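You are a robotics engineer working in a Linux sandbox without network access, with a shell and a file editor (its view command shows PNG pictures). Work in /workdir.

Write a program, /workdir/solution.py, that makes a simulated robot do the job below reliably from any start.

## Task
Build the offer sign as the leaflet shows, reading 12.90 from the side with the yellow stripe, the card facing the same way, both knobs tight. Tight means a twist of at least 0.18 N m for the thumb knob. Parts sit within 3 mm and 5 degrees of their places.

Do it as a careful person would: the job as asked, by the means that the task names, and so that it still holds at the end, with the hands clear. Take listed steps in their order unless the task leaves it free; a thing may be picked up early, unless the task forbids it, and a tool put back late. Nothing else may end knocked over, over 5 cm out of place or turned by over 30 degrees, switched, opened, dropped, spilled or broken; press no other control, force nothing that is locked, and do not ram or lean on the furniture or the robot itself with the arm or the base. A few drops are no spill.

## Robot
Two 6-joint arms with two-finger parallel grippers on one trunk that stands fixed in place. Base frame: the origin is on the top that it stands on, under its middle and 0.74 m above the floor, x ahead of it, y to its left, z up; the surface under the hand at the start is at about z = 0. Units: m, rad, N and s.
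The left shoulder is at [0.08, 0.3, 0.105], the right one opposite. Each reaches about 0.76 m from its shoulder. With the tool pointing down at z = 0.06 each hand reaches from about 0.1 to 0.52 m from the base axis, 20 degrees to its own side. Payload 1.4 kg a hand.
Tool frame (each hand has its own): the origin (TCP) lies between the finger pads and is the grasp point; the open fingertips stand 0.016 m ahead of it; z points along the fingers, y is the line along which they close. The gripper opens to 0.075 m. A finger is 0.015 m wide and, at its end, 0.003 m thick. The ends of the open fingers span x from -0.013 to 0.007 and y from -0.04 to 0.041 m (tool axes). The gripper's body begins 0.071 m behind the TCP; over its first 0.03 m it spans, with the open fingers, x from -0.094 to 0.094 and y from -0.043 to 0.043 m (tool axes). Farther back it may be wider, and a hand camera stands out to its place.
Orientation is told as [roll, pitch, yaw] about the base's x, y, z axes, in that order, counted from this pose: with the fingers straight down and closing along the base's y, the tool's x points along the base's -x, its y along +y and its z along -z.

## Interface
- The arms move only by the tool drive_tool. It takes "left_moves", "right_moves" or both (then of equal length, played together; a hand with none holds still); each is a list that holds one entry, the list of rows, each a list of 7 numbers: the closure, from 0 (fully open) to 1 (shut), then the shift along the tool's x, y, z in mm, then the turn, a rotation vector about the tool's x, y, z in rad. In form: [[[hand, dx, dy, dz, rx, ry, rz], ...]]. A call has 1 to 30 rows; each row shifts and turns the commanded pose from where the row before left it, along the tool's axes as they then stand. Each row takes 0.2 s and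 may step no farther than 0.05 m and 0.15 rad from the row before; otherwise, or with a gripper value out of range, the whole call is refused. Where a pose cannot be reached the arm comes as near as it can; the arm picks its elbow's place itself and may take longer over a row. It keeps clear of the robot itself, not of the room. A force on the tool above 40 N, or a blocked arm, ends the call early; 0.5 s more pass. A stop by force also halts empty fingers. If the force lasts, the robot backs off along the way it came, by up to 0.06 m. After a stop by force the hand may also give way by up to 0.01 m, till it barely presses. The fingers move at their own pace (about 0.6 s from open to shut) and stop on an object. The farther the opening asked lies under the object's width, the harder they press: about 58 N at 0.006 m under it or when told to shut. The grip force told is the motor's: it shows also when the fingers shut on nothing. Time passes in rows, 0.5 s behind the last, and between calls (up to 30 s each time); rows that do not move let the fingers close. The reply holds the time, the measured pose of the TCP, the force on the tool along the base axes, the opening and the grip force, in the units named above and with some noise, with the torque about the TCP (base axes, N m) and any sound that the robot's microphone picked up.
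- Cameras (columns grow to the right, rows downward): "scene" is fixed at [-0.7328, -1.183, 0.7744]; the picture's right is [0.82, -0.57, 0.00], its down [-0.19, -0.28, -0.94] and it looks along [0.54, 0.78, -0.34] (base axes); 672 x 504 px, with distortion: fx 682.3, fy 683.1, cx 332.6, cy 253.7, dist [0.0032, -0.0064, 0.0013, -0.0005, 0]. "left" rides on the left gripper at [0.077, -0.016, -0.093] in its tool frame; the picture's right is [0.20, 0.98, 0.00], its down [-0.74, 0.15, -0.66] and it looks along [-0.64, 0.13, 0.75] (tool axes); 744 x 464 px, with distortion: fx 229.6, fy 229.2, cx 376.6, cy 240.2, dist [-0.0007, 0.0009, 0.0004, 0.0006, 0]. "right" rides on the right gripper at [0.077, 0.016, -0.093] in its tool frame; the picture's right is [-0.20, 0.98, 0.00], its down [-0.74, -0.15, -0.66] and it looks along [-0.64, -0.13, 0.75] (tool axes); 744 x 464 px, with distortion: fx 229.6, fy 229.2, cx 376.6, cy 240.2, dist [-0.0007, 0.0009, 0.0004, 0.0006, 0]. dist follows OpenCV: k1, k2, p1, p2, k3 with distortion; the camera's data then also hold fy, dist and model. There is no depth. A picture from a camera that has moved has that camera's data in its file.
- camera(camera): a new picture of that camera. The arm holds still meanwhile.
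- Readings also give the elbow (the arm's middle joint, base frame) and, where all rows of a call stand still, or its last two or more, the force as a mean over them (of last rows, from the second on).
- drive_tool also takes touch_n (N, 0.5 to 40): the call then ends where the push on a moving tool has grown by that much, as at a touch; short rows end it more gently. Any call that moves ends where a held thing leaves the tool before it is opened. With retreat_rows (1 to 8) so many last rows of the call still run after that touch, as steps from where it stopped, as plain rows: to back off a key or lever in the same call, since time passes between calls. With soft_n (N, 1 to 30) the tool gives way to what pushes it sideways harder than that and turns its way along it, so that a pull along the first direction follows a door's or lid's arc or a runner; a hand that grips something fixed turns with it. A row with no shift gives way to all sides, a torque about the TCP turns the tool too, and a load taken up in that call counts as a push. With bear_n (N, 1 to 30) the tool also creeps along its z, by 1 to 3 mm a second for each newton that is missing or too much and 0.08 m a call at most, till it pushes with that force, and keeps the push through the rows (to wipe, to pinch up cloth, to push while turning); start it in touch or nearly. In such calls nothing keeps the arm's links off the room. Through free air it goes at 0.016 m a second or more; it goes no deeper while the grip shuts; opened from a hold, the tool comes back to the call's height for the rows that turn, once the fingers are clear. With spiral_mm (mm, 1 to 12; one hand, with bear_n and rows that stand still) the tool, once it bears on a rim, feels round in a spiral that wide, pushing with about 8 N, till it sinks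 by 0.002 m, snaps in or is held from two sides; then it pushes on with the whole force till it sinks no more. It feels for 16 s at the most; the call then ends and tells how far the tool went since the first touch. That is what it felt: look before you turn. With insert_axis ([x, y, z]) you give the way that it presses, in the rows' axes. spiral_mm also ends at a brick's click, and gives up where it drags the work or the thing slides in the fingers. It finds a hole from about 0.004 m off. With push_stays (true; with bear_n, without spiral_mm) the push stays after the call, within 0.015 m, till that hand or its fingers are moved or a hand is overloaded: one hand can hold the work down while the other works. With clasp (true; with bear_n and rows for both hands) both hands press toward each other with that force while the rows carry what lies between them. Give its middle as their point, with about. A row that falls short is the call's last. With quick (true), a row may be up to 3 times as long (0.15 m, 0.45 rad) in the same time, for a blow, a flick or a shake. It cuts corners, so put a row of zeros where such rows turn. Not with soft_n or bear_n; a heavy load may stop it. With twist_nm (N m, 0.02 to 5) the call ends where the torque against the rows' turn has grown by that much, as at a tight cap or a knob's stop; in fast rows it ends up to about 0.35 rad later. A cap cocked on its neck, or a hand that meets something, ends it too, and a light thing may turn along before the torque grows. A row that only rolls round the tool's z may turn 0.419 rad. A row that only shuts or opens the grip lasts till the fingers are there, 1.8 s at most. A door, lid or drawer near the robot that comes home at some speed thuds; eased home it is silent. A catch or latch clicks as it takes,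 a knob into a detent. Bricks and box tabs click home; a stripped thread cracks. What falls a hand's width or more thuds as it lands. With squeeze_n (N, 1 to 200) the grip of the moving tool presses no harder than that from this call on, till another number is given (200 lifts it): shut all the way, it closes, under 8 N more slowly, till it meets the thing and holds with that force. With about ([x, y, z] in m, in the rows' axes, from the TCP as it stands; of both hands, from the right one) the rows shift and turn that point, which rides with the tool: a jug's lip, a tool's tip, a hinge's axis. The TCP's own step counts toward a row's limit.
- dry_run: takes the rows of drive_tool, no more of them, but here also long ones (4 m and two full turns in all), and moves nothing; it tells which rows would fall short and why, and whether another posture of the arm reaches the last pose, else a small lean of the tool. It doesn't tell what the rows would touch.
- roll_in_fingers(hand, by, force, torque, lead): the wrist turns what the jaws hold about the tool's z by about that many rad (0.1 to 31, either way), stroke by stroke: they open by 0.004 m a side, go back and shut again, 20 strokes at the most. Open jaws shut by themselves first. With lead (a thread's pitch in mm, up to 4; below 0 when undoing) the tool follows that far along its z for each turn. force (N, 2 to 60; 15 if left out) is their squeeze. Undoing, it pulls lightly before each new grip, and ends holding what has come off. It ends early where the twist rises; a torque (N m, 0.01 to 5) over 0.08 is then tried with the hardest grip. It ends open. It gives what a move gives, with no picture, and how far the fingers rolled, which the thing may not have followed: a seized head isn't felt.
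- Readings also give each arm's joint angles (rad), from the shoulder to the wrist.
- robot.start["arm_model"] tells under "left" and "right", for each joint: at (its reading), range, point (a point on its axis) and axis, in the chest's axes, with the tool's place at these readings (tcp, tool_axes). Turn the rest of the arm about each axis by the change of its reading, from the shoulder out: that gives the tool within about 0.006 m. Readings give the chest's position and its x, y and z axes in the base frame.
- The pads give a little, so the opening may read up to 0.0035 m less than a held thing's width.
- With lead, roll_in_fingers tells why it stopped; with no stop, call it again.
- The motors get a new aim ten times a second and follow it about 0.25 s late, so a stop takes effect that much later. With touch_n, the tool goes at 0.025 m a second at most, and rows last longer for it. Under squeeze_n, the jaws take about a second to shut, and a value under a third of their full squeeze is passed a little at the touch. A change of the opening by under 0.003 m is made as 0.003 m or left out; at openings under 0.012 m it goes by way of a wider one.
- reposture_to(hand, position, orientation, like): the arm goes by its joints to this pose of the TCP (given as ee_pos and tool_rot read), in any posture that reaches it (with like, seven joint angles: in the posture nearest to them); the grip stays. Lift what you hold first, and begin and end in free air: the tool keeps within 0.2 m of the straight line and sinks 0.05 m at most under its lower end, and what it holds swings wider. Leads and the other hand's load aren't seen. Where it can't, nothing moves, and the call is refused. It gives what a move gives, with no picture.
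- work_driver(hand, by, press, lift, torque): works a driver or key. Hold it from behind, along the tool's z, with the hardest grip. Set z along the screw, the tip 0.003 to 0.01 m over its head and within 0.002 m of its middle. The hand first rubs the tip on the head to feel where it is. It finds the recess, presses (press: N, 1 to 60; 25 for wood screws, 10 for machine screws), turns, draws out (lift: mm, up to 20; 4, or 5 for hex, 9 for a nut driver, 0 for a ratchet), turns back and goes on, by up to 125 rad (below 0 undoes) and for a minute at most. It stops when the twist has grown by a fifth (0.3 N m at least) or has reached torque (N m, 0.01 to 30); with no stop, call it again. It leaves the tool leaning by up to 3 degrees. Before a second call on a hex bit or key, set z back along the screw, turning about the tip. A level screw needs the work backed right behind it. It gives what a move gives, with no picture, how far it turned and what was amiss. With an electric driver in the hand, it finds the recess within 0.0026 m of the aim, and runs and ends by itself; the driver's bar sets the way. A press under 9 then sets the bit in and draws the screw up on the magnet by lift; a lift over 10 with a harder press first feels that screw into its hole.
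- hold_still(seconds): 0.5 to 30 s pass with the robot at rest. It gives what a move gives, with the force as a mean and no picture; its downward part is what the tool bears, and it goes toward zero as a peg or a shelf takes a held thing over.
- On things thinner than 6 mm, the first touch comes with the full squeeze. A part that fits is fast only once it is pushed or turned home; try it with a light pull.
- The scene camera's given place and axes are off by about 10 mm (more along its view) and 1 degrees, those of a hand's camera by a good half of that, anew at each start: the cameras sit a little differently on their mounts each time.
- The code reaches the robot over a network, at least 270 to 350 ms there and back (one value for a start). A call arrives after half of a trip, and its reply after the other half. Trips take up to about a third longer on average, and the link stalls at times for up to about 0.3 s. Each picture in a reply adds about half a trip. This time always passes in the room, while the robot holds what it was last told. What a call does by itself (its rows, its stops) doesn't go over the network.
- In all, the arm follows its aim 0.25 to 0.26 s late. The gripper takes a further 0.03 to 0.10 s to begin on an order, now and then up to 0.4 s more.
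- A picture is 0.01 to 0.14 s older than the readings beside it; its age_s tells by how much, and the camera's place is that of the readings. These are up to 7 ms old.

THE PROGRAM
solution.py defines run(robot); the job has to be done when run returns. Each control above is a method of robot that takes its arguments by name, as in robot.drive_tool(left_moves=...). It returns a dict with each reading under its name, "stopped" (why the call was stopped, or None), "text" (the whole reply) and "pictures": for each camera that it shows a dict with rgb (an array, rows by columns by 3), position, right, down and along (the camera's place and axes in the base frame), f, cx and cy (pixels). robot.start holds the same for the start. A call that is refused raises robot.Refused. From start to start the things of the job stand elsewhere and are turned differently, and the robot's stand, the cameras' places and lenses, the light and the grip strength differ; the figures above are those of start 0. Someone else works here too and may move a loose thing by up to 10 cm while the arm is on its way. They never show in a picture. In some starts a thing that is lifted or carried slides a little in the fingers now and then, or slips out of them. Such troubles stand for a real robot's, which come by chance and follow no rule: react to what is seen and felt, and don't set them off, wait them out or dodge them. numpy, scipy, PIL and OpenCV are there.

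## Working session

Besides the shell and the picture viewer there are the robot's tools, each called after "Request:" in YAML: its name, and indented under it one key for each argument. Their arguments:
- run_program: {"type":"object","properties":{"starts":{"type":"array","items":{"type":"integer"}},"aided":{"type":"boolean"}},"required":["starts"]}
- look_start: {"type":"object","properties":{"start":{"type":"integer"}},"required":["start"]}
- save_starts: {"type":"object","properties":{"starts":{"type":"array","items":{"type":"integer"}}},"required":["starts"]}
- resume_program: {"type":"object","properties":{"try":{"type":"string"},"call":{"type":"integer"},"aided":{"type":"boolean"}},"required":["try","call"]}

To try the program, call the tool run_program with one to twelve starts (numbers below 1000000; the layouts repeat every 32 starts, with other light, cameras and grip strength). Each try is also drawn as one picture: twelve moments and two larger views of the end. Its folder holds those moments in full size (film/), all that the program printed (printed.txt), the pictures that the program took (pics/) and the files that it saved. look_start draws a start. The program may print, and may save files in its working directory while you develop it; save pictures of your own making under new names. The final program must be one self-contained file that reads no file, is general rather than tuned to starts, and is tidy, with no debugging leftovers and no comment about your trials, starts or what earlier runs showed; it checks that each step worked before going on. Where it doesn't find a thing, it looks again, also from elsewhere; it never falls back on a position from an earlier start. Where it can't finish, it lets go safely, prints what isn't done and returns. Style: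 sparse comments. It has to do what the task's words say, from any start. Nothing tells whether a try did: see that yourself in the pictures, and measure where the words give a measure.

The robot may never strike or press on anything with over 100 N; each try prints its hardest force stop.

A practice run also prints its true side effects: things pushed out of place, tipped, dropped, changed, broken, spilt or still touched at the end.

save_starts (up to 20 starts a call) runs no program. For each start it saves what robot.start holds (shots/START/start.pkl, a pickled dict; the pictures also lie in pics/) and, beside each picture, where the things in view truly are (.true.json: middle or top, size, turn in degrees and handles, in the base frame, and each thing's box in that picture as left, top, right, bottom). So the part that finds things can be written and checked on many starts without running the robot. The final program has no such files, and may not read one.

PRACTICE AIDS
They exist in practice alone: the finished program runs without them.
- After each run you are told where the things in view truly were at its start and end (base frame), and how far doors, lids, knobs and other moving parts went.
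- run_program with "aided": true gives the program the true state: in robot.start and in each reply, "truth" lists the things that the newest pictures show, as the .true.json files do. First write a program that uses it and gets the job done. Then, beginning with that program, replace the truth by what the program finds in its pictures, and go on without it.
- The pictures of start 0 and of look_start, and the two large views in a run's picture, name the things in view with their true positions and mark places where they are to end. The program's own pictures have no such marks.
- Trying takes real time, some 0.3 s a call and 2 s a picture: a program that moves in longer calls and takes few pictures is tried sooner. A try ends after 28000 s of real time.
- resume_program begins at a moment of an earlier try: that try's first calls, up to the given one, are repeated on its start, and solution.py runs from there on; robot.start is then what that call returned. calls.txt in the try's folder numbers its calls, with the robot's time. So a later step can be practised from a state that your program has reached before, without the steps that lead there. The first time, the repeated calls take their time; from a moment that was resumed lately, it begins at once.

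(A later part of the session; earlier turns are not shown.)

View /workdir/view/a.png

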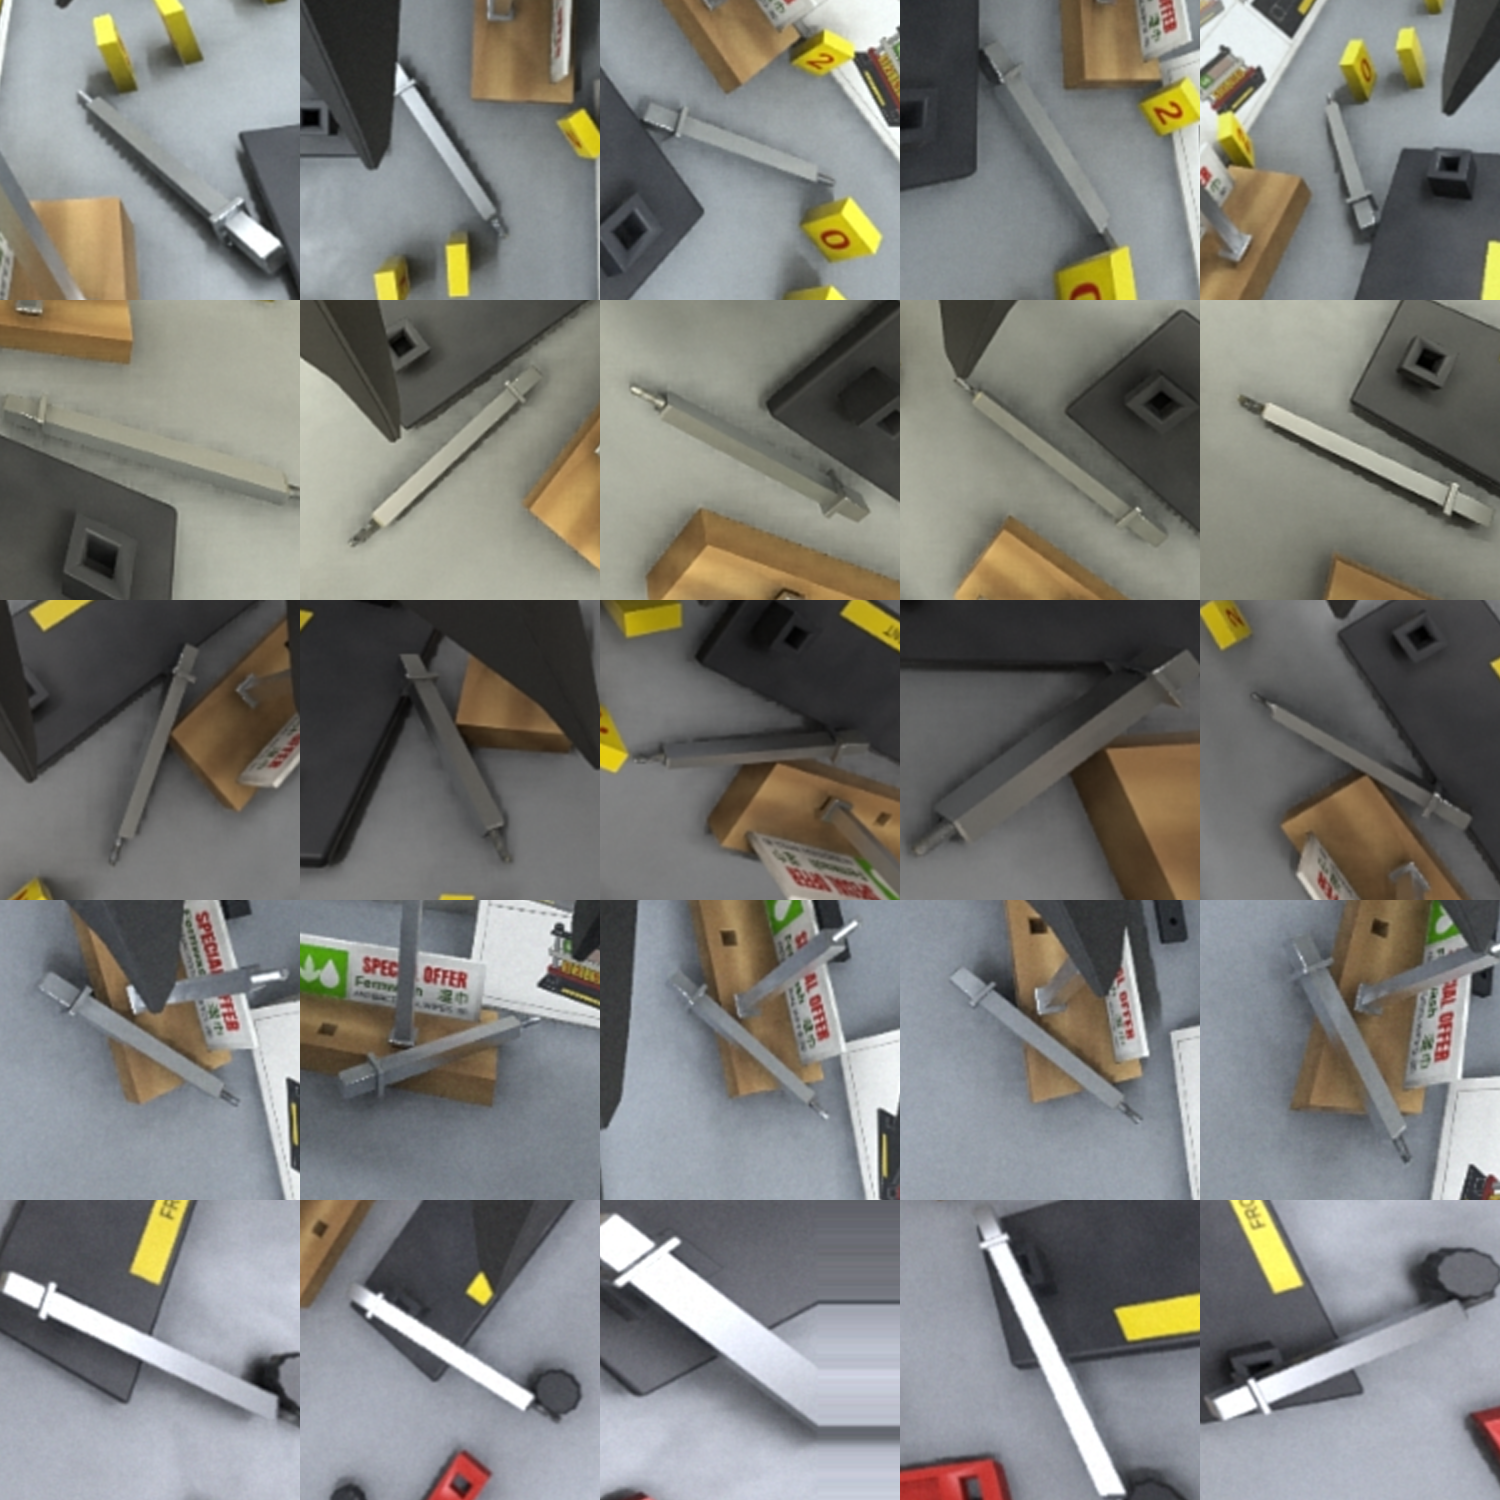

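```bash
cd /workdir && export OMP_NUM_THREADS=1 && python - <<'E'
import sys;sys.path.insert(0,'dev')
from rel import *
ims=[]
for n,p in (('1/486',[70,-135,10]),('2/248',[308,63,10]),('8/189',[76,-159,10]),('3/171',[27,-78,10]),('13/254',[-43,132,14]),('17/407',[-178,-1,24]),('10/344',[-384,101,10])):
    j=case(n);P=apply(j.base.T,np.array(p)*MM-[0,0,.018]);print(n,len(j.pictures))
    v=j.nearest_views(frame(P),j.pictures,6)
    for pic in (v+v)[:6]:
        d=norm(pos(pic.pose())-P);print(round(d,2),end=' ')
        ims.append(crop(pic,P,48,4,gamma=.7))
sheet(ims,6)
for n,f in cases():
    j=Upk(open(f,'rb')).load();print(n,j.focus.name,len(j.pictures),end=' | ')
E
sed -n '/===== knob/,$p' runs/032_start3/log.txt | cut -c1-170 | sed -n '8,40p'; sed -n '/===== knob/,$p' runs/032_start16/log.txt | cut -c1-170 | sed -n '8,30p'
```

```text
1/486 7
0.26 0.3 0.3 0.3 0.35 0.42 2/248 9
0.28 0.29 0.31 0.33 0.33 0.34 8/189 7
0.27 0.29 0.31 0.35 0.37 0.43 3/171 4
0.36 0.38 0.4 0.32 0.36 0.38 13/254 3
0.3 0.31 0.37 0.3 0.31 0.37 17/407 24
0.22 0.28 0.32 0.33 0.34 0.23 10/344 4
0.26 0.29 0.31 0.41 0.26 0.29 1/175 tile rail 4 | 1/288 card rail 3 | 1/456 knob 5 | 1/486 knob 7 | 1/618 knob 9 | 2/193 card rail 18 | 2/248 knob 9 | 2/345 knob 5 | 2/367 knob 4 | 2/431 knob 5 | 3/171 knob 4 | 5/149 tile 0 4 | 5/170 tile 1 4 | 5/351 post 22 | 5/384 top rail 4 | 5/527 tile rail 20 | 8/189 knob 7 | 8/214 knob 4 | 10/227 post 22 | 10/319 card rail 20 | 10/344 knob 4 | 10/388 knob 4 | 12/246 post 23 | 12/350 card rail 22 | 12/416 tile . 13 | 12/483 knob 4 | 13/234 tile 0 23 | 13/254 knob 3 | 13/273 post 7 | 13/359 post 22 | 13/407 knob 7 | 13/470 knob 4 | 14/161 tile 2 3 | 14/189 tile 2 3 | 14/289 card rail 3 | 14/438 post 19 | 14/476 knob 4 | 14/559 knob 4 | 14/585 knob 5 | 15/246 post 22 |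 15/283 tile rail 5 | 15/431 tile 2 21 | 15/475 tile 1 6 | 15/525 tile 1 7 | 16/233 post 22 | 16/268 knob 4 | 16/375 tile rail 4 | 16/500 top rail 20 | 17/165 tile rail 4 | 17/299 post 23 | 17/407 knob 24 | 17/444 tile 2 4 |  149 lifted None knob bel [-132.8, -114.5, 31.3] tilt [-40.0, -34.3] yaw 129.8 err [0.2, 0.5, 0.3] -15.2 t1 hand [-0.5, 0.1, 11.5]
 151 DROP None knob bel [66.7, -133.5, 91.9] tilt [-0.7, -18.9] yaw 25.8 err [-0.3, -0.5, -0.1] -15.2 t4 hand [-0.2, -0.6, 11.0]
 153 trouble: the knob is not where it was None knob bel [66.4, -131.2, 93.3] tilt [2.0, -33.2] yaw 24.2
 153 trouble: the knob is not where it was None knob bel [66.4, -131.2, 93.3] tilt [2.0, -33.2] yaw 24.2
 171 guess 0.0503
 171 hit knob [ 0.18  -0.076  0.01 ] 0.5472
 171 found None knob bel [27.0, -77.7, 9.9] tilt [-0.1, 0.2] yaw -101.4
UP [-0.  0. -1.]
TRUE [('thumb knob', [-134.0, -115.0, 10.0], 0), ('thumb knob', [-133.0, -115.0, 31.0], 1), ('thumb knob', [-212.0, 96.0, 10.0], 0), ('thumb knob', [67.0, -133.0, 92.0], 
 171 plan [ 4.1972 -1.      0.      0.    ] knob bel [27.0, -77.7, 9.9] tilt [-0.1, 0.2] yaw -101.4
 176 check [ 0.4483 -1.      0.942 ] knob bel [27.0, -77.8, 9.9] tilt [-0.1, 0.2] yaw -101.4
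 178 check [ 0.5333 -1.      0.9103] knob bel [27.0, -77.8, 9.9] tilt [-0.1, 0.2] yaw -101.4
 180 at None knob bel [25.0, -75.9, 9.9] tilt [0.4, 0.6] yaw -101.4
 184 gap 0.0261
 186 lifted None knob bel [23.5, -77.2, 36.9] tilt [-9.3, -51.8] yaw -101.5 err [-1.5, -1.2, -0.1] 5.5 t179 hand [-1.9, 0.6, 12.7]
 192 both [0.75] knob bel [-8.8, 86.4, 266.2] tilt [-875.8, -402.4] yaw 122.3 err [-0.8, 1.4, -0.8] 30.3 t74 hand [-2.1, -0.7, 13.9]
 196 both [0.8824 0.6538] knob bel [-7.5, 85.7, 267.2] tilt [-870.5, -405.2] yaw 122.9 err [0.5, 0.7, 0.2] 30.9 t74 hand [-2.1, -0.7, 14.1]
 199 both [0.7931 0.6538] knob bel [-7.5, 85.7, 267.4] tilt [-869.4, -401.6] yaw 123.0 err [0.5, 0.7, 0.4] 31.0 t74 hand [-2.2, -0.7, 14.1]
 201 at None knob bel [-7.6, 85.3, 267.5] tilt [-868.7, -400.7] yaw 123.2 err [0.4, 0.3, 0.5] 31.2 t74 hand [-2.6, -0.5, 14.2]
 205 gap 0.0263
 212 watch 2.4292
 216 both [0.9048 0.6579] knob bel [-69.5, 234.2, 71.8] tilt [-28.6, -37.5] yaw 113.8 err [-0.5, 0.2, 0.8] -5.2 t2 hand [-0.4, -0.3, 14.2]
 219 both [0.8333 0.641 ] knob bel [-69.8, 234.1, 38.1] tilt [4.6, 14.6] yaw 113.3 err [-0.8, 0.1, 0.1] -4.7 t1 hand [-1.0, -0.4, 13.9]
 220 down 0.000 0.0001 knob bel [-68.1, 235.8, 10.1] tilt [-4.2, 0.7] yaw 113.6 err [-0.1, -0.2, 0.1] -4.4 t1 hand [-0.7, 0.3, 13.9]
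 224 both [0.6571 0.725 ] knob bel [-68.4, 236.8, 9.9] tilt [2.4, 0.9] yaw 113.3 err [-0.4, 0.8, -0.1] -4.7 t0
 224 stroke left [-5.7    -8.1    -0.2955] knob bel [-68.4, 236.8, 9.9] tilt [2.4, 0.9] yaw 113.3 err [-0.4, 0.8, -0.1] -4.7 t0
 230 check [0.675  0.9706 0.96   0.8333] knob bel [-68.4, 236.6, 9.8] tilt [-2.0, 2.1] yaw 123.2 err [-0.4, 0.6, -0.2] 5.2 t0
 232 check [0.725  1.     0.9412 0.8667] knob bel [-68.3, 236.5, 9.7] tilt [-3.0, 4.6] yaw 123.2 err [-0.3, 0.5, -0.3] 5.2 t0
 239 idle 0.065
 241 turn 0.0 None knob bel [-68.3, 236.6, 9.1] tilt [-6.5, 5.7] yaw 123.2 err [-1.3, -0.4, -0.9] 5.2 t0
 243 twist -0.025
 244 twist 0.005
 245 twist -0.015
 248 DROP None knob bel [-219.2, 121.0, 64.0] tilt [84.2, 110.1] yaw -55.3 err [-1.2, 1.0, 0.0] 7.7 t7 hand [-1.8, -1.4, 10.9]
 250 trouble: the knob is not where it was None knob bel [-215.8, 127.2, 64.8] tilt [70.5, 94.6] yaw -55.4
 250 trouble: the knob is not where it was None knob bel [-215.8, 127.2, 64.8] tilt [70.5, 94.6] yaw -55.4
 268 guess 0.1111
 268 hit knob [0.351 0.186 0.014] 0.6422
 268 found None knob bel [-334.8, 106.3, 13.8] tilt [-68.5, -997.7] yaw -3.9 err [0.2, 0.3, -0.2] -0.9 t90
UP [-0.  1. -0.]
TRUE [('thumb knob', [-249.0, -52.0, 10.0], 0), ('thumb knob', [-248.0, -51.0, 37.0], 0), ('thumb knob', [-218.0, 120.0, 64.0], 7), ('thumb knob', [-335.0, 106.0, 14.0], 
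 268 plan [ 1.9744 -1.      0.      0.    ] knob bel [-334.8, 106.3, 13.8] tilt [-68.5, -997.7] yaw -3.9 err [0.2, 0.3, -0.2] -0.9 t90
 273 check [ 0.9211 -1.      0.8821  0.8056] knob bel [-335.1, 106.1, 13.8] tilt [-62.4, -998.1] yaw -3.6 err [-0.1, 0.1, -0.2] -0.6 t90
 275 check [ 0.8947 -1.      0.8557  0.9048] knob bel [-335.2, 106.1, 13.9] tilt [-59.1, -998.2] yaw -3.4 err [-0.2, 0.1, -0.1] -0.4 t90
 277 at None knob bel [-335.2, 106.0, 14.0] tilt [-57.4, -998.3] yaw -3.3 err [-0.2, 0.0, -0.0] -0.3 t90
 281 gap 0.0267
 283 lifted None knob bel [-329.6, 104.5, 26.9] tilt [-62.4, -998.0] yaw -3.6 err [-0.6, 0.5, 0.9] -0.6 t90 hand [-2.1, 0.7, 14.7]
 286 watch 2.2628
 291 both [0.8788 0.9744] knob bel [170.7, 115.8, 59.1] tilt [14.7, -6.0] yaw -109.4 err [0.7, 0.8, 0.1] -9.4 t1 hand [-1.7, 0.9, 14.7]
 296 check [0.6957 0.9649 1.    ] knob bel [172.4, 112.0, 10.0] tilt [-0.2, 0.2] yaw -107.9 err [1.4, 0.0, 0.0] -7.9 t0
ODD 297 ['right hand would fall short: row 6, 7, 8, 9, 10, 11, 12 (row 6: the arm would meet the other arm; short by 0.025 m and 0.14 rad; no clear posture reaches the la
 297 plan [ 0.13 -1.    1.    0.  ] knob bel [172.4, 112.0, 10.0] tilt [-0.2, 0.2] yaw -107.9 err [1.4, 0.0, 0.0] -7.9 t0
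 304 check [ 0.5385 -1.      1.    ] knob bel [172.4, 112.0, 10.0] tilt [-0.2, 0.2] yaw -107.9 err [1.4, 0.0, 0.0] -7.9 t0
 306 check [ 0.5    -1.      0.9574] knob bel [172.4, 112.0, 10.0] tilt [-0.2, 0.2] yaw -107.9 err [1.4, 0.0, 0.0] -7.9 t0
 308 at None knob bel [172.4, 112.0, 10.0] tilt [-0.2, 0.2] yaw -107.9 err [1.4, 0.0, 0.0] -7.9 t0
 311 gap 0.027
```

View /workdir/view/a.png

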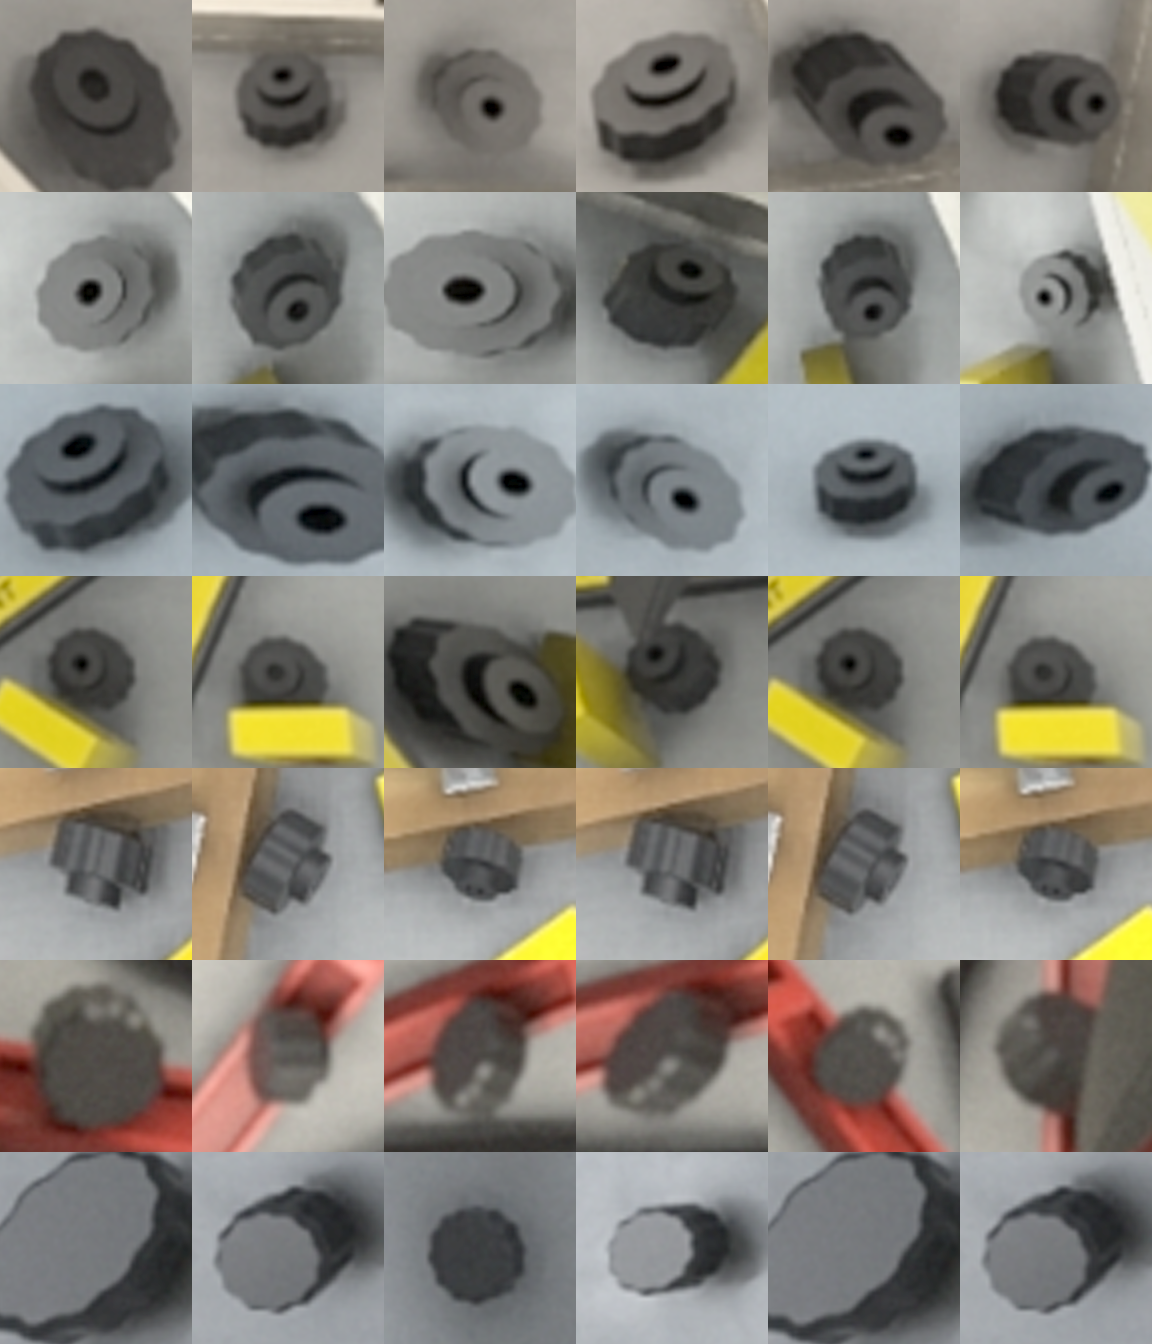

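```bash
cd /workdir && wc -l src/* dev/* tools/* && ls runs | tail -15 && nproc && free -g
```

```text
   133 src/a_geom.py
   197 src/b_arm.py
   158 src/c_shapes.py
   100 src/d_picture.py
   106 src/e_belief.py
   176 src/f_track.py
   266 src/g_sight.py
   212 src/h_plan.py
   159 src/i_drive.py
   250 src/j1_survey.py
   114 src/j2_read.py
   256 src/k_grasp.py
   240 src/m_handle.py
    51 src/n_seats.py
    83 src/p_knobs.py
    60 src/q_rake.py
   226 src/r_job.py
    11 src/z_run.py
    10 dev/addlay.py
     4 dev/allplans.sh
     9 dev/bases.py
    20 dev/body.py
    28 dev/body2.py
    28 dev/body3.py
    15 dev/body4.py
    17 dev/both.py
    28 dev/bring.py
    23 dev/bring2.py
    38 dev/camfit.py
   125 dev/common.py
    13 dev/far.py
     7 dev/flip.py
    16 dev/k6.py
    24 dev/lay.py
     3 dev/lg.sh
    17 dev/lock.py
    23 dev/lying.py
    73 dev/off.py
     3 dev/offs.py
    44 dev/plans.py
    25 dev/plans2.py
    17 dev/r_all.py
     8 dev/r_card.py
    20 dev/r_drops.py
    19 dev/r_droptest.py
    37 dev/r_flip.py
    15 dev/r_hand.py
    37 dev/r_knob.py
    34 dev/r_knob2.py
    12 dev/r_post.py
    18 dev/r_probe.py
    14 dev/r_rail.py
    24 dev/r_settle.py
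     3 dev/r_side.py
    11 dev/r_survey.py
    11 dev/r_tiles.py
    22 dev/rec.py
    47 dev/reg.py
    24 dev/reg2.py
     8 dev/reg3.py
    12 dev/reg4.py
     7 dev/rel.py
    12 dev/routes.py
    13 dev/show.py
    24 dev/survey.py
     5 dev/t1.py
    14 dev/t2.py
    21 dev/t3.py
     7 dev/t4.py
    11 dev/t5.py
    16 dev/t6.py
     5 dev/v1.py
     7 dev/v10.py
     8 dev/v11.py
     7 dev/v12.py
    21 dev/v13.py
    12 dev/v14.py
     6 dev/v15.py
    15 dev/v16.py
    22 dev/v17.py
     7 dev/v18.py
    22 dev/v19.py
     5 dev/v2.py
    21 dev/v20.py
    16 dev/v21.py
     6 dev/v22.py
     9 dev/v3.py
    10 dev/v4.py
     6 dev/v5.py
    12 dev/v6.py
    11 dev/v7.py
    15 dev/v8.py
     8 dev/v9.py
     8 dev/w1.py
    11 dev/w2.py
     9 dev/w3.py
    21 dev/w4.py
    18 dev/w5.py
    18 dev/w6.py
     8 dev/w7.py
     5 dev/when.py
    11 dev/why.py
     7 dev/x1.py
    13 dev/x2.py
     9 dev/x3.py
    89 tools/a_geom.py
    14 tools/build.py
     5 tools/ed.py
    11 tools/errs.py
    68 tools/fingerfit.py
    65 tools/fingerfit2.py
   192 tools/fit0.py
    27 tools/kin0.py
   103 tools/lib0.py
    14 tools/mont.py
    23 tools/plan_view.py
     7 tools/truth.py
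     4 tools/v.py
    12 tools/zoom.py
  4937 total
030_start68
030_start70
031_start1
032_start1
032_start10
032_start12
032_start13
032_start14
032_start15
032_start16
032_start17
032_start2
032_start3
032_start5
032_start8
2
               total        used        free      shared  buff/cache   available
Mem:               3           0           2           0           0           3
Swap:              0           0           0
```

```bash
cd /workdir && cat src/a_* src/b_* src/c_*
```

```text
"""Build the offer sign: posts, tile rail, 12.90, card rail, card, top rail and two knobs."""
import copy
import itertools
from collections import namedtuple
from contextlib import suppress
from functools import cache, cached_property, partial

import cv2
import numpy as np
from scipy.linalg import block_diag
from scipy.optimize import linear_sum_assignment
from scipy.spatial.transform import Rotation

EX, EY, EZ = np.eye(3)
MM = 0.001
RNG = np.random.default_rng(0)


class Failure(Exception):
    """The job can't be finished."""


class OutOfReach(Failure):
    """A thing can neither be grasped nor drawn nearer."""


class RowUpset(Failure):
    """A tile that had been fitted has left its place."""


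class Trouble(Failure):
    """A step did not work out; the job looks again and tries anew."""


class Astray(Trouble):
    """A thing is not where it was taken to be."""

    def __init__(self, thing):
        super().__init__(f"the {thing.name} is not where it was")
        self.thing = thing


# ---------------------------------------------------------------- geometry

def rot(axis, angle):
    c, s = np.cos(angle), np.sin(angle)
    i, j = (axis + 1) % 3, (axis + 2) % 3
    R = np.zeros(np.shape(angle) + (3, 3))
    R[..., axis, axis] = 1
    R[..., i, i] = R[..., j, j] = c
    R[..., j, i], R[..., i, j] = s, -s
    return R


def exp_rot(v):
    v = np.array(v, float)
    return Rotation.from_rotvec(v.reshape(-1, 3)).as_matrix().reshape(v.shape + (3,))


def log_rot(R):
    return Rotation.from_matrix(R.reshape(-1, 3, 3).copy()).as_rotvec().reshape(R.shape[:-1])


def frame(p=(0, 0, 0), R=np.eye(3)):
    T = np.zeros(np.broadcast_shapes(np.shape(p)[:-1], R.shape[:-2]) + (4, 4))
    T[..., :3, :3], T[..., :3, 3], T[..., 3, 3] = R, p, 1
    return T


def pos(T):
    return T[..., :3, 3]


def axes(T):
    return T[..., :3, :3]


def turned(R, v):
    return (R @ np.asarray(v, float)[..., None])[..., 0]


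def inv(T):
    back = axes(T).swapaxes(-1, -2)
    return frame(-turned(back, pos(T)), back)


def apply(T, points):
    points = np.asarray(points, float)
    if points.ndim == 1:
        return turned(axes(T), points) + pos(T)
    return points @ axes(T).swapaxes(-1, -2) + pos(T)[..., None, :]


def shifted(T, d):
    return frame(pos(T) + d, axes(T))


def nudged(T, d):
    """T shifted by d[:3] and turned about its own origin by d[3:], both in the outer axes."""
    return frame(pos(T) + d[..., :3], exp_rot(d[..., 3:]) @ axes(T))


def between(A, B):
    return np.concatenate([pos(B) - pos(A), log_rot(axes(B) @ axes(A).swapaxes(-1, -2))], -1)


def twists(R, centre):
    """Columns: how a shift along, and a turn about, the axes R at centre move the origin."""
    return np.block([[R, np.cross(centre, R.T).T], [np.zeros((3, 3)), R]])


def yaw_of(T):
    return np.arctan2(T[..., 1, 0], T[..., 0, 0])


def wrap(a, period=2 * np.pi):
    return (a + period / 2) % period - period / 2


def norm(v):
    return np.sqrt(np.einsum("...i,...i", v, v))


def unit(v):
    return v / np.maximum(norm(v), 1e-12)[..., None]


def grid(*values):
    return np.array(list(itertools.product(*values)), float)


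def ramp(x, zero, one):
    return np.clip((x - zero) / (one - zero), 0, 1)
# ---------------------------------------------------------------- the arms

DOWN = np.diag([-1.0, 1.0, -1.0])
LOW = np.array([-2.58, -1.535, 0.035, -1.535, -1.535, -2.059])
HIGH = np.array([2.58, 2.059, 3.054, 1.535, 1.535, 2.059])
UPPER_ARM, FOREARM, WRIST_DROP = 0.264, np.array([0.245, 0, 0.06]), 0.074
ELBOW_BEND = np.arctan2(FOREARM[2], FOREARM[0])
WRIST_TO_TCP = np.array([0.044, 0, 0.1663])
STIFFNESS = np.array([80.0, 80, 80, 10, 10, 10])
FRICTION_LAG = np.array([7, 15, 14, 14, 12, 11]) * 1e-3
FULL_GAP = 0.075

# Rows of an arm's calibration: per joint an offset, a drift, sag under weight, play against the
# travel, play under weight and a gain; then the mount's and the camera's six small errors.
OFFSET, DRIFT, SAG, PLAY, SLACK, GAIN, MOUNT, LENS = range(8)
CAL_MEAN, CAL_SPREAD = np.zeros((2, 8, 6))
CAL_MEAN[SAG] = np.array([0, 0.8, 1.4, 4, 1, 0]) * 1e-3
CAL_MEAN[PLAY] = np.array([-3, -1, -0.4, -0.8, -1.5, -1.7]) * 1e-3
CAL_MEAN[MOUNT, 4] = -0.013
CAL_SPREAD[:] = np.array([[10, 12, 12, 45, 28, 45], [1, 2, 1.2, 1.5, 2.5, 2.5], [0, 0.7, 1.2, 3, 3, 3],
                          [1.5, 1, 1, 1.2, 2.5, 2], [0, 1.5, 0.5, 2, 2, 2], [3, 3, 2, 2, 4, 2],
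                          [12, 6, 4, 10, 10, 8], [5, 5, 5, 7, 7, 7]]) * 1e-3


def chain(q):
    """Joint points, joint axes and the tool's frame, counted from the shoulder."""
    q = np.moveaxis(q, -1, 0)
    swing = rot(2, q[0])
    wrist = swing @ rot(1, q[1] + q[2] + q[3] - np.pi)
    hand = wrist @ rot(0, q[4])
    R = hand @ rot(2, q[5]) @ DOWN
    shoulder = 0.02 * swing[..., 0]
    elbow = shoulder + UPPER_ARM * (swing @ rot(1, q[1]))[..., 2]
    knuckle = elbow + swing @ rot(1, q[1] + q[2] - np.pi / 2) @ FOREARM
    centre = knuckle - WRIST_DROP * wrist[..., 2]
    points = np.stack([0 * shoulder, shoulder, elbow, knuckle, centre, centre], -2)
    pitch = swing[..., 1]
    spindles = np.stack([swing[..., 2], pitch, pitch, pitch, wrist[..., 0], hand[..., 2]], -2)
    return points, spindles, frame(centre + R @ WRIST_TO_TCP, R)


def joint_angles(T):
    """Inverse of chain; NaN where the pose is out of reach."""
    centre = pos(T) - axes(T) @ WRIST_TO_TCP
    swing = np.arctan2(centre[..., 1], centre[..., 0])
    M = rot(2, -swing) @ axes(T) @ DOWN
    pitch = np.arctan2(M[..., 0, 2], M[..., 2, 2])
    r = norm(centre[..., :2]) - 0.02 + WRIST_DROP * np.sin(pitch)
    z = centre[..., 2] + WRIST_DROP * np.cos(pitch)
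    fore = norm(FOREARM)
    c = (r * r + z * z - UPPER_ARM ** 2 - fore ** 2) / (2 * UPPER_ARM * fore)
    bend = np.arccos(np.where((abs(c) < 1) & (norm(centre[..., :2]) > 0.05), c, np.nan))
    lean = np.arctan2(r, z) - np.arctan2(fore * np.sin(bend), UPPER_ARM + fore * np.cos(bend))
    elbow = bend + ELBOW_BEND
    return np.stack([swing, lean, elbow, pitch + np.pi - lean - elbow,
                     -np.arcsin(np.clip(M[..., 1, 2], -1, 1)),
                     np.arctan2(M[..., 1, 0], M[..., 1, 1])], -1)


def within_limits(q, margin=0.05):
    return ((q > LOW + margin) & (q < HIGH - margin)).all(-1) & (q[..., 2] > ELBOW_BEND + 0.2)


def weight_torque(q):
    points, spindles, tool = chain(q)
    centres = np.concatenate([(points[..., 1:5, :] + points[..., 2:, :]) / 2,
                              apply(tool, [[-0.04, 0, -0.095]])], -2)
    weights = -9.81 * np.array([1.47, 0.98, 0.47, 0.35, 0.6])
    borne = np.triu(np.ones((6, 6)))[:, 1:] * weights
    levers = borne @ centres - borne.sum(1)[:, None] * points
    return (np.cross(levers, EZ) * spindles).sum(-1)


def finger_thickness(z):
    return np.interp(z, [-0.053, -0.012, 0.016], [0.0245, 0.0072, 0.0023])


FINGER_BACK = np.array([[-53, -48, -39, -29, -14, 16], [-91, -72, -56, -45, -30, -6]]) * MM


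def finger_back(z):
    return np.interp(z, *FINGER_BACK)


def finger_balls():
    """Balls (x, y, z, radius) that fill a finger, with small ones along its edges; y counts from the pad."""
    balls = []
    for z in np.array([14.5, 9, 3, -4, -12, -21, -31, -43, -60]) * MM:
        r = finger_thickness(z) / 2
        back, front = finger_back(z + r / 3) + r, 0.007 - r
        count = int((front - back) / max(1.8 * r, 0.007)) + 2
        balls += [(x, r, z, r) for x in np.linspace(back, front, count)]
    balls += [(finger_back(z) + 0.0015, 0.0015, z, 0.0015) for z in np.arange(0.006, -0.016, -0.004)]
    balls += [(0.0055, 0.0015, z, 0.0015) for z in np.arange(-0.002, -0.025, -0.006)]
    balls += [(0.005, finger_thickness(z) - 0.002, z, 0.003) for z in np.arange(-0.025, -0.06, -0.008)]
    for x in np.arange(-0.031, -0.09, -0.0065):
        z = np.interp(x, *FINGER_BACK[::-1])
        balls += [(x + 0.002, y, z - 0.003, 0.0035) for y in (0.0055, finger_thickness(z) - 0.002)]
    return np.array(balls)


FINGER, LIMB_BALLS = finger_balls(), 13
PALM = np.vstack([grid(np.linspace(-0.085, -0.003, 6), [-0.034, -0.016, 0, 0.016, 0.034], [-0.079], [0.0105]),
                  grid([-0.022, -0.011, 0], [-0.018, -0.006, 0.006, 0.018], [-0.07], [0.008]),
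                  grid([-0.044], [0], [-0.105, -0.13, -0.16, -0.19], [0.033]),
                  [(x, -0.003 - 0.17 * x, -0.111, 0.007) for x in np.arange(0, 0.07, 0.011)],
                  [(0.088, -0.019, -0.106, 0.017)]])


def pose_told(reply, name):
    turn = Rotation.from_euler("xyz", reply[name + "_tool_rot"]).as_matrix()
    return frame(reply[name + "_ee_pos"], turn @ DOWN)


def camera_told(shot):
    return frame(shot["position"], exp_rot(log_rot(np.array([shot["right"], shot["down"], shot["along"]]).T)))


class Arm:
    """An arm's state as read, and its true shape as far as the pictures have told it."""

    def __init__(self, name, index):
        self.name, self.side = name, 1 if name == "left" else -1
        self.home = np.array([0.06, 0.3 * self.side, 0.105])
        self.cal, self.slots = CAL_MEAN.copy(), index + np.arange(CAL_MEAN.size).reshape(8, 6)
        self.q = self.aim = self.goal = None
        self.way, self.lean, self.seen_at, self.bias = np.zeros((4, 6))
        self.lag = FRICTION_LAG.copy()
        self.gap, self.closure, self.held, self.held_gap = FULL_GAP, 0.0, None, 0.0

    def has_lost(self):
        return self.held is not None and self.gap < 0.45 * self.held_gap

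    def read(self, reply):
        q = np.array(reply[self.name + "_joint angles"])[[0, 1, 3, 4, 5, 6]]
        self.q = (q - [0, 0, 0, 0, np.pi / 2, 0]) * [-self.side, 1, 1, 1, self.side, self.side]
        self.gap = reply[self.name + "_finger_gap"]
        self.read_pose(pose_told(reply, self.name))

    def read_pose(self, T):
        """A told pose has finer steps than the told joint angles."""
        q = joint_angles(shifted(T, -self.home))
        if abs(q - self.q).max() < 0.1:
            self.q = q

    def terms(self, q, way):
        torque, one = weight_torque(q), np.ones_like(q)
        return np.stack([one, one, torque, way * one, np.tanh(torque / 0.03),
                         q - [0, 0.5, 1.3, 1, 0, 0]], -2)

    def error(self, q, way):
        return (self.terms(q, way) * self.cal[:MOUNT]).sum(-2)

    def mount(self):
        return nudged(frame(self.home), self.cal[MOUNT])

    def lens(self):
        s = self.side
        R = np.array([[0.2028 * s, 0.9792, 0], [-0.7388, 0.153 * s, -0.6563],
                      [-0.6427, 0.1331 * s, 0.7545]]).T
        return nudged(frame([0.0775, -0.0168 * s, -0.0938], exp_rot(log_rot(R))), self.cal[LENS])

    def links(self, q=None, way=0):
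        if q is None:
            q, way = self.q, self.way
        points, spindles, tool = chain(q + self.error(q, way))
        mount = self.mount()
        return apply(mount, points), spindles @ axes(mount).T, mount @ tool

    def tool(self, q=None, way=0):
        return self.links(q, way)[2]

    def solve(self, T, way=0):
        """The readings at which the tool truly stands at T."""
        q = joint_angles(inv(self.mount()) @ T)
        return q - self.error(q - self.cal[OFFSET], way)

    def jacobian(self, q, way=0):
        points, spindles, _ = self.links(q, way)
        return np.vstack([np.cross(points, spindles).T, spindles.T])

    def balls(self, q, gap):
        """Centres and radii of balls that fill the arm, the fingers first."""
        points, spindles, tool = self.links(q)
        hand = np.vstack([FINGER, FINGER * [1, -1, 1, 1], PALM * [1, self.side, 1, 1]])
        spread = np.repeat([EY / 2, -EY / 2, 0 * EY], [len(FINGER), len(FINGER), len(PALM)], 0)
        shoulder, elbow, knuckle, centre = np.moveaxis(points[..., 1:5, :], -2, 0)
        bow = unit(np.cross(knuckle - elbow, spindles[..., 2, :]))
        motor = spindles[..., 4, :]
        limbs = [(shoulder + t * (elbow - shoulder), 0.048) for t in (0.4, 0.6, 0.8, 1)]
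        limbs += [(elbow + t * (knuckle - elbow) + 0.045 * (1 - t) * bow, 0.04)
                  for t in (0.2, 0.36, 0.52, 0.68, 0.84)]
        limbs += [(knuckle, 0.048), (centre + 0.045 * motor, 0.036), (centre + 0.08 * motor, 0.039),
                  ((knuckle + centre) / 2 + 0.04 * motor, 0.036)]
        centres = np.concatenate([apply(tool, hand[:, :3] + np.multiply.outer(gap, spread)),
                                  np.stack([c for c, _ in limbs], -2)], -2)
        return centres, np.r_[hand[:, 3], [r for _, r in limbs]]
# ---------------------------------------------------------------- the parts' shapes

DARK, WHITE, RED, YELLOW, GREEN, WOOD, METAL = range(7)
QUARTER = np.pi / 2
UPRIGHT = np.eye(3)[None]
SPOKES, FACETS = rot(2, (np.arange(24) + [[0], [0.5]]) * np.pi / 12)[..., 0]


class Shape:
    """Edges to be found in pictures, boxes to keep clear of, and a coloured skin.

    It is given in mm with z from the foot, and kept in m about its middle. x runs along
    the part, and its printed side faces -y.
    """

    def __init__(self, size, colour):
        self.size, self.colour = np.array(size) * MM, colour
        self.edges, self.boxes = np.zeros((0, 13)), np.zeros((0, 6))
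        self.skin, self.halo = np.zeros((0, 7)), np.zeros((0, 10))
        self.badge = None

    def point(self, p):
        return np.asarray(p, float) * MM - self.size[2] / 2 * EZ

    def edge(self, a, b, face, other, outline_only=False):
        self.edges = np.vstack([self.edges, np.r_[self.point(a), self.point(b), face, other, outline_only]])

    def box(self, size, at=(0, 0, 0), edges=True, foot=True, painted=True, solid=True):
        half = np.array(size) / 2
        middle = at + half[2] * EZ
        if solid:
            self.boxes = np.vstack([self.boxes, np.r_[self.point(middle), half * MM]])
        for i, j, k in ((0, 1, 2), (1, 2, 0), (2, 0, 1)):
            u, v, w = np.eye(3)[[i, j, k]]
            for a, b in grid([-1, 1], [-1, 1]):
                centre = middle + a * half[i] * u + b * half[j] * v
                if edges and (foot or centre[2] > at[2]):
                    self.edge(centre - half[k] * w, centre + half[k] * w, a * u, b * v)
                for t in spaced(size[k], 30, 2) if painted else ():
                    p = self.point(centre + 5 * (a * u + b * v) + t * w)
                    self.halo = np.vstack([self.halo, np.r_[p, a * u, b * v, min(size[k] / 2, 30)]])
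            for a in (-1, 1) if painted else ():
                face = self.spots(middle + a * half[k] * w, size[i] * u, size[j] * v, a * w)
                self.skin = np.vstack([self.skin, face])
        return self

    def spots(self, middle, u, v, face):
        steps = grid(*(np.linspace(-1, 1, max(round(n / 24), 1 + (n > 10) + (n > 26))) * (n > 10) * (n / 2 - 3.5)
                       for n in (norm(u), norm(v))))
        area = norm(u) * norm(v) / len(steps)
        return np.array([np.r_[self.point(middle + a * unit(u) + b * unit(v)), face, area] for a, b in steps])

    def loop(self, corners, face):
        for a, b in zip(corners, np.roll(corners, -1, 0)):
            self.edge(a, b, face, face)
        return self

    def patch(self, middle, size, face=EZ, colour=None):
        u, v = size[0] * EX, size[1] * np.cross(face, EX)
        if colour is not None:
            kept = (self.skin[:, 3:6] @ face < 0.5) | (
                abs((self.skin[:, :3] - self.point(middle)) @ unit(np.array([u, v])).T)
                > (np.array(size) / 2 + 2) * MM).any(1)
            self.skin = self.skin[kept]
            self.badge = colour, self.spots(middle, u, v, face)
        return self.loop([middle + (a * u + b * v) / 2 for a, b in ((-1, -1), (1, -1), (1, 1), (-1, 1))], face)

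    def rod(self, radius, foot, top):
        for spoke, before, after in zip(SPOKES, np.roll(FACETS, 1, 0), FACETS):
            self.edge(radius * spoke + foot * EZ, radius * spoke + top * EZ, before, after, outline_only=True)
        return self

    def ring(self, radius, z, face):
        for a, b, facet in zip(SPOKES, np.roll(SPOKES, -1, 0), FACETS):
            self.edge(radius * a + z * EZ, radius * b + z * EZ, facet, face)
        return self

    @cached_property
    def rim(self):
        """Points all over the shape's edges, to test it against obstacles while it is carried."""
        return np.vstack([box[:3] + grid(*(np.linspace(-h, h, int(h / 0.011) + 2) for h in box[3:]))
                          for box in self.boxes])

    @cached_property
    def weight(self):
        return 9.81 * (2400 if self.colour == METAL else 850) * 8 * self.boxes[:, 3:].prod(1).sum()

    def resting(self, turns):
        """The shape's poses on the table, turned as given."""
        return frame(-(turns[..., 2, :] @ self.edges[:, :3].T).min(-1, keepdims=True) * EZ, turns)


def spaced(length, step, least):
    count = max(round(length / step), least)
    return ((np.arange(count) + 0.5) / count - 0.5) * length


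def rail(height, colour):
    return Shape((236, 24, height), colour).box((236, 24, height))


SPAN = 100
BASE = Shape((260, 96, 36), DARK).box((260, 96, 12)).patch((0, -35, 15), (121, 17), EZ, YELLOW)
TILE_RAIL = rail(14, RED).patch((0, 0, 14), (160, 15))
CARD_RAIL = rail(20, WHITE).patch((0, 0, 20), (171, 4.6)).patch((0, 0, 0), (160, 15), -EZ)
TOP_RAIL = rail(12, DARK).patch((0, 0, 0), (171, 4.6), -EZ)
for end in (-SPAN, SPAN):
    BASE.box((26, 26, 24), (end, 0, 12), foot=False, painted=False).patch((end, 0, 36), (12.8, 12.8))
    TILE_RAIL.patch((end, 0, 14), (12.7, 12.7)).patch((end, 0, 0), (12.7, 12.7), -EZ)
    CARD_RAIL.patch((end, 0, 20), (12.8, 12.8)).patch((end, 0, 0), (12.8, 12.8), -EZ)
    TOP_RAIL.loop(3.75 * rot(2, np.arange(8) * np.pi / 4)[..., 0] + (end, 0, 12), EZ)
POST = (Shape((20, 20, 170), METAL).box((12, 12, 148)).box((20, 20, 4), (0, 0, 22), painted=False)
        .rod(3, 148, 170).ring(3, 170, EZ).box((5, 5, 22), (0, 0, 148), edges=False, painted=False))
HOLDER = Shape((200, 80, 24), WOOD).box((200, 80, 24))
CARD = Shape((170, 4, 62), WHITE).box((170, 4, 62)).patch((-55, -2, 30.5), (50, 49), -EY, GREEN)
KNOB = (Shape((28, 28, 20), DARK).box((23, 23, 14), (0, 0, 6), edges=False, solid=False)
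        .ring(12.5, 20, EZ).rod(13.8, 6.5, 18).ring(13.5, 6, -EZ).rod(7.5, 0, 6).ring(7.2, 0, -EZ))
for size, z in (((18, 18, 13), 6.5), ((25, 9, 13), 6.5), ((9, 25, 13), 6.5), ((10, 10, 6.5), 0)):
    KNOB.box(size, (0, 0, z), edges=False, painted=False)
TILE_WIDTHS = {"1": 31, "2": 35, ".": 17, "9": 36, "0": 37, "3": 34, "6": 36}
TILES = {mark: Shape((width, 14, 50), YELLOW).box((width, 14, 50)) for mark, width in TILE_WIDTHS.items()}
LEAFLET = (Shape((420, 2, 297), WHITE).box((420, 2, 297)).patch((100.5, -1, 47), (181, 65), -EY, DARK)
           .box((420, 70, 200), (0, 36, 0), edges=False, painted=False))
LEAFLET_LEAN = rot(0, -0.47)
HALF_TURNS = np.array([np.eye(3), rot(0, np.pi), rot(1, np.pi), rot(2, np.pi)])


def rests_of(shape):
    """The turns in which a shape may be found on the table, but for its yaw and for half turns."""
    if shape is POST:
        return rot(1, np.array([QUARTER]))
    if shape is CARD:
        return rot(0, np.array([-QUARTER]))
    if shape is KNOB:
        return rot(0, np.array([0, 0.75, QUARTER, np.pi]))
    if shape in TILES.values():
        return np.array([np.eye(3), rot(0, -QUARTER), rot(1, QUARTER)])
    return UPRIGHT if shape is HOLDER else rot(0, np.array([0, QUARTER]))


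def stances_of(shape):
    """The turns in which a shape may be set down: the usual ones, and all."""
    turns = rests_of(shape)[:, None] @ HALF_TURNS
    return turns[0, turns[0, :, 2, 2] > -0.5], turns[abs(turns[..., 2, :]).max(-1) > 0.99]


def open_fingers(side):
    """The edges of the open fingers that stand out against the room in the hand's own camera."""
    shape, toward_lens = Shape((0, 0, 0), METAL), unit(np.array([0.7, 0, -0.7]))
    lines = [(k, a, b) for k in (-1, 1) for a, b in (((7, 2.85, 15), (7, 7.63, -12)),
                                                     ((7, 7.63, -12), (7, 23, -48.7)),
                                                     ((-7.1, 0, 14.2), (-54.1, 2.36, -41.6)))]
    lines += [(1, (6, 0, 15.7), (-6, 0, 14.3)), (-1, (4, 24.4, -62.6), (-27, 24.4, -62.6)),
              (1, (4, 26, -68.8), (-18, 26, -68.8))]
    for k, *ends in lines:
        a, b = (np.array(ends) + [0, 37.45, 0]) * [1, k * side, 1]
        shape.edge(a, b, toward_lens, toward_lens)
    return shape
```

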